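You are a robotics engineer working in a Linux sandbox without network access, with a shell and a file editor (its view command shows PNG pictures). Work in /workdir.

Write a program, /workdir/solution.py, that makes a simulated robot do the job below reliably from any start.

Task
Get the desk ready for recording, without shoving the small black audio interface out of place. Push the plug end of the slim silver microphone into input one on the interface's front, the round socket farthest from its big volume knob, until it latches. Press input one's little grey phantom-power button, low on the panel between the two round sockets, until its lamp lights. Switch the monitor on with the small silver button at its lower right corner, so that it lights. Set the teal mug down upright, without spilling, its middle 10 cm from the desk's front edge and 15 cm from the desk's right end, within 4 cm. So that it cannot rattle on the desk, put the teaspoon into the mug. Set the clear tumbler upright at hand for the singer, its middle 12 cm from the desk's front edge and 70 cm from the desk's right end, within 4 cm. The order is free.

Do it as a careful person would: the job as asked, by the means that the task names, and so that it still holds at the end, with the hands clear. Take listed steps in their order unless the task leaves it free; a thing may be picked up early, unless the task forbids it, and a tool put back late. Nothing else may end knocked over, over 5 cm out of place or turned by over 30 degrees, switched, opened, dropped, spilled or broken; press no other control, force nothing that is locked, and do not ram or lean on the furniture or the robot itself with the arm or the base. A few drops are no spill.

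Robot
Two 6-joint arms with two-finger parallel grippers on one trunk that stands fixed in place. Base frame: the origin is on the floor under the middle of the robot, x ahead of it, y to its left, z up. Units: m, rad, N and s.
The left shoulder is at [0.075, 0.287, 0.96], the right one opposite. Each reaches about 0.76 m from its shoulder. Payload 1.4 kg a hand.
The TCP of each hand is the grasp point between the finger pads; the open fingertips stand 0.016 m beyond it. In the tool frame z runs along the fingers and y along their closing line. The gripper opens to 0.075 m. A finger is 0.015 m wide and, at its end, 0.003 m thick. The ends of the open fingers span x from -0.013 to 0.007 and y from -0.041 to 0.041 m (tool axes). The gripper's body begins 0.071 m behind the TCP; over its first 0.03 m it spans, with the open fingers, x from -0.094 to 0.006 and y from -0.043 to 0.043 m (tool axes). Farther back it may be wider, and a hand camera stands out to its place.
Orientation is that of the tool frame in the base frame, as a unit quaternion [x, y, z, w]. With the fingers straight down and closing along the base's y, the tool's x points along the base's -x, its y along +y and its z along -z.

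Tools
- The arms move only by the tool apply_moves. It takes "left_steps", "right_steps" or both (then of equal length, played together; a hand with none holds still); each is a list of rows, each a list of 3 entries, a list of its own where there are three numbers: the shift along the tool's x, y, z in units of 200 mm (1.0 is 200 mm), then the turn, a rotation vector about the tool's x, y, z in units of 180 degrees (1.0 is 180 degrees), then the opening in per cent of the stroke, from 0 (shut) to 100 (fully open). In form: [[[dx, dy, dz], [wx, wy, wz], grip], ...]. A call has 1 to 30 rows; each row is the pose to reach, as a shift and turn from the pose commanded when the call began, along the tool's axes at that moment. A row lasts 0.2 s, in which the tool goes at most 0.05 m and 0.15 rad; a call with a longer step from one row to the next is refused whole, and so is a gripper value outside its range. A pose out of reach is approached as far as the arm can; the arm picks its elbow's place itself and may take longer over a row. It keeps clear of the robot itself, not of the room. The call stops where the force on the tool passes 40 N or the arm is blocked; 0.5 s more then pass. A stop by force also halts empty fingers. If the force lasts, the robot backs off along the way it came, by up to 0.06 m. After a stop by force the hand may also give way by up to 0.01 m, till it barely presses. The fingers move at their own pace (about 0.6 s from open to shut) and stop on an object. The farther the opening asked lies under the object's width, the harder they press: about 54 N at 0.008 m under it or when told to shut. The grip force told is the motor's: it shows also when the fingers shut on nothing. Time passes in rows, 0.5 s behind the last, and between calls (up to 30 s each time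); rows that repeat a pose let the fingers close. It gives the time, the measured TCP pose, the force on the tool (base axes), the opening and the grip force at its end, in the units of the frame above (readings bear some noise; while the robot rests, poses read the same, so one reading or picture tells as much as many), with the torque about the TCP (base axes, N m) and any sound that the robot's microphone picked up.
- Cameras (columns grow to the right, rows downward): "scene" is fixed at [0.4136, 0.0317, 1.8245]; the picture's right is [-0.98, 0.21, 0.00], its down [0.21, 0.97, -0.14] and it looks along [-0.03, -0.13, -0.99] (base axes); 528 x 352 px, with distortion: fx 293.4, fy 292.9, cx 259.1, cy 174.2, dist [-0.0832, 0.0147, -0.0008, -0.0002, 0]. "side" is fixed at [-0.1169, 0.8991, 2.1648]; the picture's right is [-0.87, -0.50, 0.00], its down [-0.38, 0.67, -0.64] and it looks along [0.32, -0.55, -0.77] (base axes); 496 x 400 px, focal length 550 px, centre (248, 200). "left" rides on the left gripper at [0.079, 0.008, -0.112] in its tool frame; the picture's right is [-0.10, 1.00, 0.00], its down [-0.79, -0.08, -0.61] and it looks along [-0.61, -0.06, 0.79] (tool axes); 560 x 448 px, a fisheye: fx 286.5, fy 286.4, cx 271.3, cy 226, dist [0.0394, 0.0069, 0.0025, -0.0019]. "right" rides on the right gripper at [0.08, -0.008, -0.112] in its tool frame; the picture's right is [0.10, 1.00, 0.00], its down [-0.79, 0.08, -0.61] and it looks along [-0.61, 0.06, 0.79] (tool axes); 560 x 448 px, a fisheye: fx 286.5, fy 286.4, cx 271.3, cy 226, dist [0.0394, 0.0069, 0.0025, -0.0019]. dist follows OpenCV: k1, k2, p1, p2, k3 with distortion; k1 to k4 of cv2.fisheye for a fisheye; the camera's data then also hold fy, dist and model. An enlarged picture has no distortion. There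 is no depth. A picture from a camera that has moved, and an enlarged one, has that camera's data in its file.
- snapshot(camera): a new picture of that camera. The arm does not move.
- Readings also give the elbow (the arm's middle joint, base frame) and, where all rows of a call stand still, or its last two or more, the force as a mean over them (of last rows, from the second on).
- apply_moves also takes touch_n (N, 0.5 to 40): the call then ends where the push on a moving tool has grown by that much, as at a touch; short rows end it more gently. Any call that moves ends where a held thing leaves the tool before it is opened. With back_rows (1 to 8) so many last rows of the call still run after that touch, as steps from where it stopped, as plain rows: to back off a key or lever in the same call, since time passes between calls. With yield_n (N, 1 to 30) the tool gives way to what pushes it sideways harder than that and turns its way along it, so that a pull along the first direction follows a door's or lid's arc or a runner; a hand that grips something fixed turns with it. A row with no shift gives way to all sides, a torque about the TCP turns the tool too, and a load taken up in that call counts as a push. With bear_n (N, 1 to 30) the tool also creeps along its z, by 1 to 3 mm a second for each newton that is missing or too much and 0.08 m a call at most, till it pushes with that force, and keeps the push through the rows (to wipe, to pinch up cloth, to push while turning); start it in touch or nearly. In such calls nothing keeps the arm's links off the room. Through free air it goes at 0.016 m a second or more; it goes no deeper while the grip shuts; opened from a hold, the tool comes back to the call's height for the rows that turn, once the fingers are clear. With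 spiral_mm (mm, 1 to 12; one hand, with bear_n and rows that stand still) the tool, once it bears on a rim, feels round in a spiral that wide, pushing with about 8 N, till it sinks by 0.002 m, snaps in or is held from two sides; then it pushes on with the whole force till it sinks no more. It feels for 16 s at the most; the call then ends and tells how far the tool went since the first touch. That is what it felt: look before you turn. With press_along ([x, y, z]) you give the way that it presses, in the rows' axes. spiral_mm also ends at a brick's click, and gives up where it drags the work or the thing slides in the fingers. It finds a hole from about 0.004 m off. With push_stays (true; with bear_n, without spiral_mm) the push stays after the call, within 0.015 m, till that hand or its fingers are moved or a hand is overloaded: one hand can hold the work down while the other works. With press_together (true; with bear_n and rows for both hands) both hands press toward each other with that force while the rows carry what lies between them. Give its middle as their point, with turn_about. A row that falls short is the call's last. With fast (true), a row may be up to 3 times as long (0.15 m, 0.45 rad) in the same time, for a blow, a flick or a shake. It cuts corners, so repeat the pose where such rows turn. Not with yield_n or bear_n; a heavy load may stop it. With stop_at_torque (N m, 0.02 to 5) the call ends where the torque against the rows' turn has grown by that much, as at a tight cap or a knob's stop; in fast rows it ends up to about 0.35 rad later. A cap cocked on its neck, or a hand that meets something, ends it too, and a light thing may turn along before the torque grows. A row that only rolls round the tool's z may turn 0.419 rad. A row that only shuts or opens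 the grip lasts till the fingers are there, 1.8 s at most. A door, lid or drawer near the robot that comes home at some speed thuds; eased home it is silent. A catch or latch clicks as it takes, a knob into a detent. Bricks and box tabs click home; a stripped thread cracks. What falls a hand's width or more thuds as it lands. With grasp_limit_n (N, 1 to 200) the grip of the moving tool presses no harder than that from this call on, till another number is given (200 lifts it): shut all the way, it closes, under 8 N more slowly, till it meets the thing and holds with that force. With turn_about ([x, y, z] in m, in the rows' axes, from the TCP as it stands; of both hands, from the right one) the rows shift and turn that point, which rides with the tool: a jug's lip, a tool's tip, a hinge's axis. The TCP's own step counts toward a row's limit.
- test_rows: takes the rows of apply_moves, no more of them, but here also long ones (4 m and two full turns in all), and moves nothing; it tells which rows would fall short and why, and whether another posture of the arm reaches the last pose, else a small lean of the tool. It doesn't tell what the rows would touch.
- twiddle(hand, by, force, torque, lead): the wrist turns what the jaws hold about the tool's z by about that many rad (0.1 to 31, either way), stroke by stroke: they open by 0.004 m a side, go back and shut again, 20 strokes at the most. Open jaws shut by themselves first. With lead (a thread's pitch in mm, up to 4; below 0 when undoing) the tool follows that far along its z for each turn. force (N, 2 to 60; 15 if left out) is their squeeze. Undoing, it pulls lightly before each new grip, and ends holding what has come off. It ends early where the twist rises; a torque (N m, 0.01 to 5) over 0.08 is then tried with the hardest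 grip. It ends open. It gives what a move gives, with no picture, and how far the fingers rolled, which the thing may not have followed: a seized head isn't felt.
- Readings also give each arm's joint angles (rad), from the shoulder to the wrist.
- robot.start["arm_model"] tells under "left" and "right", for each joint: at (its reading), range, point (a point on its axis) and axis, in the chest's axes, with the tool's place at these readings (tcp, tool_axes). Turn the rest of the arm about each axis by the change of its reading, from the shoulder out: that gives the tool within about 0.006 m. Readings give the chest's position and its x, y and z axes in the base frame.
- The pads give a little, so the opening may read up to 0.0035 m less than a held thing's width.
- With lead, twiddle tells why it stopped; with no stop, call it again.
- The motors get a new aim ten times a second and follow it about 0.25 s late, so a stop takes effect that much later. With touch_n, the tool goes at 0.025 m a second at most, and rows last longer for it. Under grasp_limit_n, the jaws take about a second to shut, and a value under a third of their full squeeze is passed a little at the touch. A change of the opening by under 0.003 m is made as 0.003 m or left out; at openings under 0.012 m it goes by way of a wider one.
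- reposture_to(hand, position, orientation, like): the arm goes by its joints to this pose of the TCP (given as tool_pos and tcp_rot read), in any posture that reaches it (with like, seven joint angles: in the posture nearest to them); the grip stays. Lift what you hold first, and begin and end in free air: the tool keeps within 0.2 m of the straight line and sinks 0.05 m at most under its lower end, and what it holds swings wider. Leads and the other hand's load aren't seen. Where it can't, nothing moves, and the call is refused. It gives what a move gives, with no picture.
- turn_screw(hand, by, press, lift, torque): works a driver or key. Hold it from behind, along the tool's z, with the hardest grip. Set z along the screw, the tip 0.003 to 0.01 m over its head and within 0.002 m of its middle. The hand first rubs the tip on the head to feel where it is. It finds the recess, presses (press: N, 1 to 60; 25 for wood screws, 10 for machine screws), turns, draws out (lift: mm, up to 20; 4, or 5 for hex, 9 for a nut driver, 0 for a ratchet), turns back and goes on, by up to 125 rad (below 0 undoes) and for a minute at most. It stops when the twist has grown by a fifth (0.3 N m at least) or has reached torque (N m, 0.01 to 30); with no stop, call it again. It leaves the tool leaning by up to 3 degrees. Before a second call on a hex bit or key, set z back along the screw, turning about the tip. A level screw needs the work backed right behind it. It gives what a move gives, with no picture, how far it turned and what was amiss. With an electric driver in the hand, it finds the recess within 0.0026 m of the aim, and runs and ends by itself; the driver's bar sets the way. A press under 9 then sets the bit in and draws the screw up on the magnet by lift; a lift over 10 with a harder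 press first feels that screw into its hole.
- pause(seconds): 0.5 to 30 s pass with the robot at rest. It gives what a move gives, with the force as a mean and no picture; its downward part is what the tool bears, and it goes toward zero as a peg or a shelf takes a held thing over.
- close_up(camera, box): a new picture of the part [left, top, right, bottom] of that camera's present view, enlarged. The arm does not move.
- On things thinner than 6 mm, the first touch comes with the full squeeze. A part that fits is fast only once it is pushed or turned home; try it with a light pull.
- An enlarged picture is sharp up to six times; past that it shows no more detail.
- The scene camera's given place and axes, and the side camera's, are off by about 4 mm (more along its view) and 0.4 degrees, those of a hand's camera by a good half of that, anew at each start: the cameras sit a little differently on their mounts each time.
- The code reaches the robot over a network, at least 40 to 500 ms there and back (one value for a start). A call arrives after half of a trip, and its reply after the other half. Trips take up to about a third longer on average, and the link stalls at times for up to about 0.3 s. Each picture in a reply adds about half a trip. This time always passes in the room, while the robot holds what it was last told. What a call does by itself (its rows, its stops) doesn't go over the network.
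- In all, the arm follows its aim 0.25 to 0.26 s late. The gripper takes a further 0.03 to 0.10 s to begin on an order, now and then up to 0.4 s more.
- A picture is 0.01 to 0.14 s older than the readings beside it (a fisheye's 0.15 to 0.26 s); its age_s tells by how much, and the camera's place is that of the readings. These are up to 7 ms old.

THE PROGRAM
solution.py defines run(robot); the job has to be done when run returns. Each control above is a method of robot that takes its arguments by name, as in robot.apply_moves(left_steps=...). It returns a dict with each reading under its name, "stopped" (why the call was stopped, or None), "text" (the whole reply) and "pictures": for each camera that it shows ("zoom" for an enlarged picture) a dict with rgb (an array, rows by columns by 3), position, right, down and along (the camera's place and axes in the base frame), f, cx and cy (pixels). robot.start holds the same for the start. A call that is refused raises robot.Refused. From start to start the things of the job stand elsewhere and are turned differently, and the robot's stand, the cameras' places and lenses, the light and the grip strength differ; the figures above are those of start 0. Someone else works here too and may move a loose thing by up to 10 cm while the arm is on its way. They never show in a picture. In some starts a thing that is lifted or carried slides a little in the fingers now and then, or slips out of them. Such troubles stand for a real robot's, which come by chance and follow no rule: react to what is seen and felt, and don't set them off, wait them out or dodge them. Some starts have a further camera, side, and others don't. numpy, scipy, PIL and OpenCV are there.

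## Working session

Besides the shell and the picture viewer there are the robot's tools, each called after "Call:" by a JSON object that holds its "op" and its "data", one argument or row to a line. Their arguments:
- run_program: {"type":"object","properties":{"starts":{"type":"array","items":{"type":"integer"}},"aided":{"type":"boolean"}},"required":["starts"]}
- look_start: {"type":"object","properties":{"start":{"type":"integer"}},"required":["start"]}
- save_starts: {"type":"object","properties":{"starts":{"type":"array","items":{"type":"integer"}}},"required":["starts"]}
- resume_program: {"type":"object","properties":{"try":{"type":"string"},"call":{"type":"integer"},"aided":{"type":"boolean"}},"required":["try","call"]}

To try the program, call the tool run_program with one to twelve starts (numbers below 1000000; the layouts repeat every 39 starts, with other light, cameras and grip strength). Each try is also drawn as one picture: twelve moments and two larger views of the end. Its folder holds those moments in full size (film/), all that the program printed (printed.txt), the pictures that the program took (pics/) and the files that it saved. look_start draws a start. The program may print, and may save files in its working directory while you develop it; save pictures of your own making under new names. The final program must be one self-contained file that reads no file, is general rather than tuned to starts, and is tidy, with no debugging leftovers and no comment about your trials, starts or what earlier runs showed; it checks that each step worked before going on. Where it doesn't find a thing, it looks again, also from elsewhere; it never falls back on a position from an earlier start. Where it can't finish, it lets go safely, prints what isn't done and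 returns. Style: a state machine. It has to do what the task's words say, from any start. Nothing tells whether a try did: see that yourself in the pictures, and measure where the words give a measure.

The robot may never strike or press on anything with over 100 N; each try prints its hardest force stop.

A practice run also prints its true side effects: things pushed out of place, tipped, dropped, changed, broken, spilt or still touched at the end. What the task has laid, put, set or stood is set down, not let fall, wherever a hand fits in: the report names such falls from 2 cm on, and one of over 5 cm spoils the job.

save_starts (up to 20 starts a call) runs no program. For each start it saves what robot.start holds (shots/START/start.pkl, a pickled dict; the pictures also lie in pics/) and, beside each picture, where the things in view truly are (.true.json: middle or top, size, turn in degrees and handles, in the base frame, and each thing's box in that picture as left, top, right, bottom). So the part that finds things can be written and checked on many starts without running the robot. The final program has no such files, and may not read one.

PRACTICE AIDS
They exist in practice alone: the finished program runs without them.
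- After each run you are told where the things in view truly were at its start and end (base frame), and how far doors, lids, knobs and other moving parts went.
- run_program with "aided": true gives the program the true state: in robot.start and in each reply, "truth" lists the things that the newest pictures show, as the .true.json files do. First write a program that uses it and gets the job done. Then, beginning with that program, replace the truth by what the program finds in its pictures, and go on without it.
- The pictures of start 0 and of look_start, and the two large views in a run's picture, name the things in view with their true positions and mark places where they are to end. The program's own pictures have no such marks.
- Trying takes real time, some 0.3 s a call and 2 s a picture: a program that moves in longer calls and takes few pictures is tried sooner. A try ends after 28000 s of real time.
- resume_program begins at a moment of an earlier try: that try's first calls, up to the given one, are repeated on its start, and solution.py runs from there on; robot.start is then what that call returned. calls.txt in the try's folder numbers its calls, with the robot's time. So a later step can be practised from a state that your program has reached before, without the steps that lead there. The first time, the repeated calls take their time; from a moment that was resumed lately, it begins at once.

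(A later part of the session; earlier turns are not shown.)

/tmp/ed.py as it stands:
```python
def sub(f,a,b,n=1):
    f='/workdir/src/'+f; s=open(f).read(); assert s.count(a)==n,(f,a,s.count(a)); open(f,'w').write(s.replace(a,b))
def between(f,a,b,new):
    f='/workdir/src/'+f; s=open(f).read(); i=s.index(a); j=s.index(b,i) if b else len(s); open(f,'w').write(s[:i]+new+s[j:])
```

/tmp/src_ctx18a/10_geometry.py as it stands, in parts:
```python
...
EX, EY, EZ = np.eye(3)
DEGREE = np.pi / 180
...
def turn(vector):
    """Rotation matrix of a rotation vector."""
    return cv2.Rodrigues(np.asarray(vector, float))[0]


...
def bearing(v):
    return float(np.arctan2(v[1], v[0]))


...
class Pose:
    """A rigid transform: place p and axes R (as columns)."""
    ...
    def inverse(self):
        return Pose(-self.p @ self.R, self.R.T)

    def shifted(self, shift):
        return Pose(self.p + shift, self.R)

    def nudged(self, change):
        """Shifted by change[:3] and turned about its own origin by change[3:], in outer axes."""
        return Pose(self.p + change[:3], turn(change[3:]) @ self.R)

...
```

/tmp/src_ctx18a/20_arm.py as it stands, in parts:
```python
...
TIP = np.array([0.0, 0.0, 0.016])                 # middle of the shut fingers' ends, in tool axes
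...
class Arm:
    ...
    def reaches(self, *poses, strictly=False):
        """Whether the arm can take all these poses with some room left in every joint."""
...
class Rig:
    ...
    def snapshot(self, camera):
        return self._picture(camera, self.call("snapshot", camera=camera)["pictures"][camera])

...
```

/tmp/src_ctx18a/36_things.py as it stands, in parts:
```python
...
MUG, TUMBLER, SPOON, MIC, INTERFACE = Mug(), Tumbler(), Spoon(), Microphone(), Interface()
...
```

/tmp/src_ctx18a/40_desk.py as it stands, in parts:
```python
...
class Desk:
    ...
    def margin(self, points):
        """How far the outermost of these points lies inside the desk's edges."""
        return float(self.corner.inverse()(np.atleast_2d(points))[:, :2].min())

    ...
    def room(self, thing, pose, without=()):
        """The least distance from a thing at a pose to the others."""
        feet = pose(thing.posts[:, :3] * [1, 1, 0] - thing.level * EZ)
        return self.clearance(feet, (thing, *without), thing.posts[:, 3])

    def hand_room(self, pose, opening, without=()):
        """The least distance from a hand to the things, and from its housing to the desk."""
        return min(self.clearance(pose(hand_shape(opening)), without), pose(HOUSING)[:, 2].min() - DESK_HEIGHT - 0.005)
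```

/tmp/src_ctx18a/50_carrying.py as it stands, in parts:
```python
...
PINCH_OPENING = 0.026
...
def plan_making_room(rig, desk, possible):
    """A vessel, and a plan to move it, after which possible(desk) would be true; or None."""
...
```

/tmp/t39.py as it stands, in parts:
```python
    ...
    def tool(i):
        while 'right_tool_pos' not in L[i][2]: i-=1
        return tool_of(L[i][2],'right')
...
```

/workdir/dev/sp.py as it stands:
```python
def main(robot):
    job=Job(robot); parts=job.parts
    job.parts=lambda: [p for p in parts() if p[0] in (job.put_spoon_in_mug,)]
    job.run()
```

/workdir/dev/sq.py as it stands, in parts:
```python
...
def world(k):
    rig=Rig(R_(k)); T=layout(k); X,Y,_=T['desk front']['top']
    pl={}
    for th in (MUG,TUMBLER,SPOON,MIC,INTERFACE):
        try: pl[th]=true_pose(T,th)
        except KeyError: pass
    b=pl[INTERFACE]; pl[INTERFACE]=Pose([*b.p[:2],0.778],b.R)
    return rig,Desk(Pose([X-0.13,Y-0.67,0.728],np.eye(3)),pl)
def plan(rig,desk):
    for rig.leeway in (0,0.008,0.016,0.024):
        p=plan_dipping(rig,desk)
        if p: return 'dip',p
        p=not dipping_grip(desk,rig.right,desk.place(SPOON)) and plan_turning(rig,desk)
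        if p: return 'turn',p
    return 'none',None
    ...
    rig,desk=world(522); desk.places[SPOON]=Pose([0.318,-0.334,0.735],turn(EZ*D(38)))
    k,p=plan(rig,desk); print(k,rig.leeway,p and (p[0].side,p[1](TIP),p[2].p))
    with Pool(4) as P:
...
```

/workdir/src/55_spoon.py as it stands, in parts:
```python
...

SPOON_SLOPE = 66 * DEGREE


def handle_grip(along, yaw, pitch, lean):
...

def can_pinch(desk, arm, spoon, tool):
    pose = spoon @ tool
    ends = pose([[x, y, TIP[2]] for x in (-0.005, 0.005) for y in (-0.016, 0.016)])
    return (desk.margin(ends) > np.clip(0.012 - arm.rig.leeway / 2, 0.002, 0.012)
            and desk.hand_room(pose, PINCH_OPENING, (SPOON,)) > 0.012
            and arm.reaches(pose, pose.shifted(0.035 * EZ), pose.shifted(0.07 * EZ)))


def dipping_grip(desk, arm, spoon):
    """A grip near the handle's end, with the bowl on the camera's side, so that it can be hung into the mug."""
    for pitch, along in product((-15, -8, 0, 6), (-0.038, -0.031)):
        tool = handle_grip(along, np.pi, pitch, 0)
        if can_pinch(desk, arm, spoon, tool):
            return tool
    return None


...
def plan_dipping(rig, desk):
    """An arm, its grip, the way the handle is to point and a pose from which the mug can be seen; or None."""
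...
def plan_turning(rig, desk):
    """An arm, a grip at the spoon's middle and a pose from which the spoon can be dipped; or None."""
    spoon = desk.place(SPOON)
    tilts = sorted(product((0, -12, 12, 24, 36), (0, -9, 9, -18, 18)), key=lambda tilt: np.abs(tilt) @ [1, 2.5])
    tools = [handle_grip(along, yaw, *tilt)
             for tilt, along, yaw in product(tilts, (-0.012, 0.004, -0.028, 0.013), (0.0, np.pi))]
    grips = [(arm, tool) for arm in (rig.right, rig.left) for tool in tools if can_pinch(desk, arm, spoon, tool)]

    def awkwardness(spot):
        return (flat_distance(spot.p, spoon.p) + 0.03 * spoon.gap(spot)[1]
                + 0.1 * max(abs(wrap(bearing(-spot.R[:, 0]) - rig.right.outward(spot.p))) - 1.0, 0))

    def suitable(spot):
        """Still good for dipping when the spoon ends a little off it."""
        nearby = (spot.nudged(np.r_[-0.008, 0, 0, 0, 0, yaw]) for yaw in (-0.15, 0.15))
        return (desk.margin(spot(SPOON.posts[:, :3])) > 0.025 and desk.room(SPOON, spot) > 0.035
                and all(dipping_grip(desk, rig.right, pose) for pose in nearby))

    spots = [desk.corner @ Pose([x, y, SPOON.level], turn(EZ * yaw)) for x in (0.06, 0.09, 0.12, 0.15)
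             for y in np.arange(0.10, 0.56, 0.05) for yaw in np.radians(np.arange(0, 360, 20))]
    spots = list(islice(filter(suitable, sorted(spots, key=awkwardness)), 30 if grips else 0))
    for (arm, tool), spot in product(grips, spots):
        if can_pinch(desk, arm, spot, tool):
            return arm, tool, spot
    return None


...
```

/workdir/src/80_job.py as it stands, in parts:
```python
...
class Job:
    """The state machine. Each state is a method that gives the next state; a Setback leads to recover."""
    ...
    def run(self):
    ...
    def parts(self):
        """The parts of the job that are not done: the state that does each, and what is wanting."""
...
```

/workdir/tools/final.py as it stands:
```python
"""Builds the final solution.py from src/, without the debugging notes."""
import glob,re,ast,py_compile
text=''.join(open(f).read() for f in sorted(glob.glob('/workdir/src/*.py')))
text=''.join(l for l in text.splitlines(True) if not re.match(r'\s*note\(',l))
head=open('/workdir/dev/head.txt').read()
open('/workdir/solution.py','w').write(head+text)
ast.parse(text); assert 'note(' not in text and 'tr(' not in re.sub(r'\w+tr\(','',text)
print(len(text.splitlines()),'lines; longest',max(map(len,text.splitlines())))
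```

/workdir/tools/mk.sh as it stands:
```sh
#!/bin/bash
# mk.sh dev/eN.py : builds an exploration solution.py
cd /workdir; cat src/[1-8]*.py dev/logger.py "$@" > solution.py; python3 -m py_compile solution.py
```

```bash
cd /workdir && python3 - <<'E'
exec(open('/tmp/ed.py').read())
sub('55_spoon.py','''    grips = [(arm, tool) for arm in (rig.right, rig.left) for tool in tools if can_pinch(desk, arm, spoon, tool)]
''','''    grips = [(arm, tool) for arm in (rig.right, rig.left) for tool in tools
             if tool(TIP)[0] < SPOON_NECK and can_pinch(desk, arm, spoon, tool)]
''')
sub('55_spoon.py','SPOON_SLOPE = 66 * DEGREE\n','SPOON_SLOPE = 66 * DEGREE\nSPOON_NECK = 0.015                                # the fingers must stay behind it, off the bowl\n')
sub('55_spoon.py','''        nearby = (spot.nudged(np.r_[-0.008, 0, 0, 0, 0, yaw]) for yaw in (-0.15, 0.15))
''','''        nearby = (spot.nudged(np.r_[-0.008, y, 0, 0, 0, yaw]) for y, yaw in product((-0.01, 0.01), (-0.15, 0.15)))
''')
E
grep -n "def nudged" -A5 src/10_geometry.py
cat >> dev/sq.py <<'E'
def two(i):
    rng=np.random.default_rng(i); k=int(rng.integers(39)); rig,desk=world(k)
    if MUG not in desk.places: return None
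    while 1:
        P=desk.corner@Pose([rng.uniform(0.0,0.3),rng.uniform(0.0,0.42),0.007],turn(EZ*rng.uniform(0,6.28)))
        if desk.room(SPOON,P)>0.002 and desk.margin(P([0.03,0,0]))>0.004: break
    desk.places[SPOON]=P
    t=time.process_time(); kind,p=plan(rig,desk)
    if kind=='none' and plan_making_room(rig,desk,lambda then: plan_dipping(rig, then) or plan_turning(rig, then)): kind='room'
    t=time.process_time()-t
    return i,k,kind,rig.leeway,round(t,1),desk.corner.inverse()(P.p)[:2].round(3),round(np.degrees(bearing(P.R[:,0]))),round(desk.room(SPOON,P),3)
if __name__=='__main__':
    with Pool(2) as P: r=[x for x in P.map(two,range(120)) if x]
    print(Counter((x[2],x[3]) for x in r))
    for x in r:
        if x[2] in('none','room'): print(x)
E
time OMP_NUM_THREADS=1 OPENBLAS_NUM_THREADS=1 python3 dev/sq.py
```

```text
77:    def nudged(self, change):
78-        """Shifted by change[:3] and turned about its own origin by change[3:], in outer axes."""
79-        return Pose(self.p + change[:3], turn(change[3:]) @ self.R)
80-
81-    def toward(self, other, share):
82-        swing = turn_of(other.R @ self.R.T)
turn 0 ('right', array([ 0.0149, -0.0014, -0.0035]), array([ 0.365, -0.32 ,  0.735]))
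(0, 'turn', 0, 1.3, np.float64(1.0), 'right', 0.028, 94)
(6, 'turn', 0, 1.5, np.float64(1.0), 'right', 0.01, 105)
(9, 'turn', 0, 0.8, np.float64(1.0), 'right', 0.032, 67)
(10, 'turn', 0, 1.4, np.float64(1.0), 'right', 0.029, 96)
(11, 'turn', 0, 1.5, np.float64(1.0), 'right', 0.052, 91)
(13, 'turn', 0, 1.1, np.float64(1.0), 'right', 0.025, 27)
(14, 'turn', 0, 1.2, np.float64(1.0), 'right', 0.053, 61)
(18, 'turn', 0, 1.4, np.float64(1.0), 'right', 0.036, 6)
(24, 'turn', 0, 1.4, np.float64(1.0), 'right', 0.021, 18)
(32, 'turn', 0, 2.0, np.float64(1.0), 'right', 0.028, 98)
(33, 'turn', 0, 1.5, np.float64(0.63), 'right', 0.045, 58)
(34, 'turn', 0, 1.5, np.float64(1.0), 'right', 0.016, 69)
(36, 'turn', 0, 1.6, np.float64(0.97), 'right', 0.025, 38)
0.9692307692307693
Counter({('turn', 0): 60, ('dip', 0): 48, ('room', 0.024): 4, ('turn', 0.016): 3, ('turn', 0.008): 3, ('none', 0.024): 2})
(8, 28, 'room', 0.024, 5.1, array([0.296, 0.134]), -76, 0.034)
(27, 0, 'room', 0.024, 2.3, array([0.094, 0.051]), 116, 0.003)
(50, 30, 'none', 0.024, 7.4, array([0.25, 0.23]), -10, 0.008)
(63, 17, 'room', 0.024, 8.7, array([0.298, 0.083]), -178, 0.037)
(72, 37, 'none', 0.024, 7.4, array([0.002, 0.097]), 41, 0.127)
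(96, 32, 'room', 0.024, 1.3, array([0.22, 0.23]), 176, 0.01)
real	1m18.726s
user	2m18.610s
sys	0m0.287s
```

```bash
cd /workdir && python3 - <<'E'
exec(open('/tmp/ed.py').read())
between('55_spoon.py','def can_pinch','def dipping_grip','''def can_pinch(desk, arm, spoon, tool):
    """The fingers must find the desk under them; of a leaning hand, the higher one may stand beyond its edge."""
    pose = spoon @ tool
    ends = pose([[x, y, TIP[2]] for x in (-0.005, 0.005) for y in (-0.016, 0.016)])
    return (desk.margin(ends[ends[:, 2] < ends[:, 2].min() + 0.008]) > min(0.012 - arm.rig.leeway / 3, 0.012)
            and desk.hand_room(pose, PINCH_OPENING, (SPOON,)) > 0.012
            and arm.reaches(pose, pose.shifted(0.035 * EZ), pose.shifted(0.07 * EZ)))


''')
sub('55_spoon.py','''        nearby = (spot.nudged(np.r_[-0.008, y, 0, 0, 0, yaw]) for y, yaw in product((-0.01, 0.01), (-0.15, 0.15)))
''','''        nearby = (spot.nudged(np.r_[x, y, 0, 0, 0, yaw])
                  for x, y, yaw in product((-0.008, 0.008), (-0.008, 0.008), (-0.15, 0.15)))
''')
E
sed -i 's/range(120)/[72,50]+list(range(200,260))/; s/print(k,rig.leeway,p and (p\[0\].side,p\[1\](TIP),p\[2\].p))/print(k,rig.leeway,p and (p[0].side,p[1](TIP),p[1].R.round(2),p[2].p))/' dev/sq.py; time OMP_NUM_THREADS=1 OPENBLAS_NUM_THREADS=1 python3 dev/sq.py; sed -n 55,90p runs/079_start522/calls.txt | tr '\n' '|'
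```

```text
turn 0 ('right', array([ 0.0149, -0.0014, -0.0035]), array([[-0.98,  0.  ,  0.21],
       [-0.03,  0.99, -0.15],
       [-0.21, -0.16, -0.97]]), array([ 0.365, -0.32 ,  0.735]))
(0, 'turn', 0, 1.7, np.float64(1.0), 'right', 0.028, 94)
(6, 'turn', 0, 1.9, np.float64(1.0), 'right', 0.01, 105)
(9, 'turn', 0, 1.2, np.float64(1.0), 'right', 0.032, 67)
(10, 'turn', 0, 2.3, np.float64(1.0), 'right', 0.029, 96)
(11, 'turn', 0, 2.2, np.float64(1.0), 'right', 0.052, 91)
(13, 'turn', 0, 1.6, np.float64(1.0), 'right', 0.025, 27)
(14, 'turn', 0, 1.9, np.float64(1.0), 'right', 0.053, 61)
(18, 'turn', 0, 2.1, np.float64(1.0), 'right', 0.036, 6)
(24, 'turn', 0, 1.9, np.float64(1.0), 'right', 0.021, 18)
(32, 'turn', 0, 2.8, np.float64(1.0), 'right', 0.028, 98)
(33, 'turn', 0, 2.8, np.float64(1.0), 'right', 0.074, 78)
(34, 'turn', 0, 1.9, np.float64(1.0), 'right', 0.016, 69)
(36, 'turn', 0, 2.5, np.float64(1.0), 'right', 0.055, 38)
1.0
Counter({('turn', 0): 31, ('dip', 0): 26, ('room', 0.024): 3, ('none', 0.024): 2})
(50, 30, 'none', 0.024, 7.4, array([0.25, 0.23]), -10, 0.008)
(232, 25, 'room', 0.024, 0.5, array([0.2  , 0.232]), 97, 0.014)
(240, 34, 'room', 0.024, 4.0, array([0.277, 0.122]), -29, 0.016)
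(247, 12, 'room', 0.024, 2.1, array([0.227, 0.002]), 137, 0.024)
(257, 29, 'none', 0.024, 7.4, array([0.253, 0.231]), -22, 0.004)
55 82.3 s apply_moves|56 83.7 s apply_moves|57 83.7 s close_up|58 85.8 s apply_moves|59 90.6 s apply_moves|60 91.4 s apply_moves|61 92.4 s apply_moves|62 93.1 s reposture_to|63 98.1 s apply_moves|64 99.1 s apply_moves|65 99.9 s reposture_to|66 99.9 s close_up|67 100.1 s close_up|68 100.3 s close_up|69 100.5 s close_up|70 101.3 s close_up|71 101.3 s close_up|72 101.5 s close_up|73 102.8 s close_up|74 103.7 s close_up|75 130.3 s close_up|76 130.5 s close_up|77 130.7 s close_up|78 130.9 s close_up|79 131.8 s close_up|80 139.3 s close_up|81 139.5 s close_up|82 139.7 s close_up|83 139.8 s close_up|84 140.7 s close_up|85 148.4 s close_up|86 148.6 s close_up|87 148.8 s close_up|88 149.0 s close_up|89 149.9 s close_up|90 157.3 s close_up|
real	1m6.068s
user	1m51.480s
sys	0m0.255s
```

```bash
cd /workdir && tools/mk.sh dev/sp.py
```

```text
(no output)
```

Call:
{"op": "resume_program", "data": {
  "try": "079_start522",
  "call": 65
}}

```text
start 522: the program ran to its end; ended at 100 s after 0 calls; force stops 0; side effects: none; picture: runs/081_start522/film.png
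truly, at the start (base frame, m): audio interface middle [0.605, -0.057, 0.761], turned -84.0 degrees; mug middle [0.466, -0.368, 0.775], turned -32.0 degrees; desk front top [0.435, 0.25, 0.728], turned -90.0 degrees; teaspoon middle [0.392, -0.192, 0.735], turned -68.0 degrees; tumbler middle [0.501, 0.324, 0.774], turned -171.0 degrees; condenser microphone middle [0.382, 0.2, 0.738], turned -90.0 degrees; input one gain knob middle [0.53, 0.003, 0.78], turned to 0.0 degrees (shut 0.0, open 270.0); monitor mix knob middle [0.537, -0.059, 0.78], turned to 135.0 degrees (shut 0.0, open 270.0); input two gain knob middle [0.534, -0.04, 0.781], turned to 0.0 degrees (shut 0.0, open 270.0); main volume knob middle [0.542, -0.129, 0.776], turned to 45.0 degrees (shut 0.0, open 270.0); headphone volume knob middle [0.547, -0.158, 0.783], turned to 0.0 degrees (shut 0.0, open 270.0); headphone plug middle [0.552, -0.158, 0.755], turned -84.0 degrees; memory card middle [0.596, 0.182, 0.729], turned -78.0 degrees
truly, at the end (base frame, m): audio interface middle [0.605, -0.057, 0.761], turned -84.0 degrees; mug middle [0.466, -0.368, 0.775], turned -32.0 degrees; desk front top [0.435, 0.25, 0.728], turned -90.0 degrees; teaspoon middle [0.318, -0.334, 0.73], turned 38.0 degrees; tumbler middle [0.501, 0.324, 0.774], turned -171.0 degrees
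truly, parts that move: input one gain knob turns from 0 (shut) to 270 (open) degrees: 0 at the start, 0 to 0 on the way, 0 at the end; monitor mix knob turns from 0 (shut) to 270 (open) degrees: 135 at the start, 135 to 135 on the way, 135 at the end; input two gain knob turns from 0 (shut) to 270 (open) degrees: 0 at the start, 0 to 0 on the way, 0 at the end; main volume knob turns from 0 (shut) to 270 (open) degrees: 45 at the start, 45 to 45 on the way, 45 at the end; headphone volume knob turns from 0 (shut) to 270 (open) degrees: 0 at the start, 0 to 0 on the way, 0 at the end; right speaker power switch turns from -11 (shut) to 11 (open) degrees: -11 at the start, -11 to -11 on the way, -11 at the end; enter key slides from 0 (shut) to 2 (open) mm: -0 at the start, -0 to -0 on the way, -0 at the end; keypad point key slides from 0 (shut) to 2 (open) mm: -0 at the start, -0 to -0 on the way, -0 at the end
ight = Arm(self, "left"), Arm(self, "right")
                            ~~~^^^^^^^^^^^^^^
  File "solution.py", line 270, in __init__
    self.mount = self.pose.inverse() @ Picture(start["pictures"][side]).pose
                                               ~~~~~~~~~~~~~~~~~^^^^^^
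KeyError: 'left'
```

```bash
cd /workdir && cat > dev/sp.py <<'E'
def main(robot):
    P=robot.start.setdefault('pictures',{})
    for c in ('scene','side','left','right'):
        if c not in P:
            with suppress(robot.Refused): P[c]=robot.snapshot(camera=c)['pictures'][c]
    job=Job(robot); parts=job.parts
    job.parts=lambda: [p for p in parts() if p[0] in (job.put_spoon_in_mug,)]
    job.run()
E
tools/mk.sh dev/sp.py
```

```text
(no output)
```

Call:
{"op": "resume_program", "data": {
  "try": "079_start522",
  "call": 65
}}

```text
start 522: the program ran to its end; ended at 256 s after 124 calls; force stops 0; side effects: none; picture: runs/082_start522/film.png
truly, at the start (base frame, m): audio interface middle [0.605, -0.057, 0.761], turned -84.0 degrees; mug middle [0.466, -0.368, 0.775], turned -32.0 degrees; desk front top [0.435, 0.25, 0.728], turned -90.0 degrees; teaspoon middle [0.392, -0.192, 0.735], turned -68.0 degrees; tumbler middle [0.501, 0.324, 0.774], turned -171.0 degrees; condenser microphone middle [0.382, 0.2, 0.738], turned -90.0 degrees; input one gain knob middle [0.53, 0.003, 0.78], turned to 0.0 degrees (shut 0.0, open 270.0); monitor mix knob middle [0.537, -0.059, 0.78], turned to 135.0 degrees (shut 0.0, open 270.0); input two gain knob middle [0.534, -0.04, 0.781], turned to 0.0 degrees (shut 0.0, open 270.0); main volume knob middle [0.542, -0.129, 0.776], turned to 45.0 degrees (shut 0.0, open 270.0); headphone volume knob middle [0.547, -0.158, 0.783], turned to 0.0 degrees (shut 0.0, open 270.0); headphone plug middle [0.552, -0.158, 0.755], turned -84.0 degrees; memory card middle [0.596, 0.182, 0.729], turned -78.0 degrees
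truly, at the end (base frame, m): audio interface middle [0.605, -0.057, 0.761], turned -84.0 degrees; mug middle [0.466, -0.367, 0.775], turned -32.0 degrees; desk front top [0.435, 0.25, 0.728], turned -90.0 degrees; teaspoon middle [0.468, -0.359, 0.796], turned 177.0 degrees; tumbler middle [0.501, 0.324, 0.774], turned -171.0 degrees
truly, parts that move: input one gain knob turns from 0 (shut) to 270 (open) degrees: 0 at the start, 0 to 0 on the way, 0 at the end; monitor mix knob turns from 0 (shut) to 270 (open) degrees: 135 at the start, 135 to 135 on the way, 135 at the end; input two gain knob turns from 0 (shut) to 270 (open) degrees: 0 at the start, 0 to 0 on the way, 0 at the end; main volume knob turns from 0 (shut) to 270 (open) degrees: 45 at the start, 45 to 45 on the way, 45 at the end; headphone volume knob turns from 0 (shut) to 270 (open) degrees: 0 at the start, 0 to 0 on the way, 0 at the end; monitor power button slides from 0 (shut) to 2 (open) mm: -0 at the start, -0 to -0 on the way, -0 at the end; right speaker power switch turns from -11 (shut) to 11 (open) degrees: -11 at the start, -11 to -11 on the way, -11 at the end; metronome weight slides from 0 (shut) to 70 (open) mm: 35 at the start, 35 to 35 on the way, 35 at the end
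put_spoon_in_mug: the teaspoon is not in the hand
The desk is ready for recording.
```

```bash
cd /workdir && grep -v "survey\|find the mug\|find the tum\|find the mic\|cal " runs/082_start522/notes.txt | cut -c1-170; python3 tools/final.py; cp solution.py /tmp/solution_ctx18b.py; rm -rf /tmp/src_ctx18b; cp -r src /tmp/src_ctx18b
```

```text
#4 t0 == prepare
#18 t112 == look
#22 t112 corner scene [ 0.298 -0.425  0.728]y0
#25 t112 find the teaspoon 0 0.625
#26 t112 == choose
#26 t112 == put_spoon_in_mug
#29 t126 find the teaspoon 1 0.692
#31 t129 find the teaspoon 1 0.825
#36 t136 touch [-0.7 1.9 2.8] [ 2.4 -2.4 -4.9]
#39 t140 SETBACK the teaspoon is not in the hand
#39 t140 == recover
#39 t140 == look
#43 t147 realign [ 1.6 -1.3 0. ]
#47 t147 find the teaspoon 0 0.725
#48 t147 == choose
#48 t147 == put_spoon_in_mug
#51 t158 find the teaspoon 1 0.717
#53 t161 find the teaspoon 1 0.825
#58 t168 touch [ 0.9 -1.3 5.7] [11.4 7.5 -7.1]
#62 t172 held teaspoon 0.358 [-5.7 -1.4 -0.5] [ 1. -12.  2.] 0.005
#74 t190 == look
#78 t197 realign [7.7 1.1 0. ]
#82 t197 find the teaspoon 0 0.908
#83 t197 == choose
#83 t197 == put_spoon_in_mug
#87 t208 find the teaspoon 1 0.708
#89 t211 find the teaspoon 1 0.7
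#95 t219 touch [ 0.1 -0.2 1.8] [-4.9 11.2 -1.8]
#99 t223 held teaspoon 0.685 [ 1.104 0.314 -0.51 ] [ 3. 5. -1.] 0.0072
#107 t234 held teaspoon 0.602 [-0.13 -0.844 -0.059] [-3. -1. 1.] 0.0072
#111 t242 dip [ 0.7 -1.1 4.4] [2.3 3.2 3.5] None
#112 t242 wall 1
#114 t246 == check_spoon
#117 t249 lean 0.95700204 [351.  8. 52.]
#117 t249 in mug 6.13 None
#117 t249 == look
#120 t256 realign [6.9 6.1 0. ]
#124 t256 == choose
#124 t256 == finish
#124 t256 end real 294 cpu 24.6
2348 lines; longest 120
```

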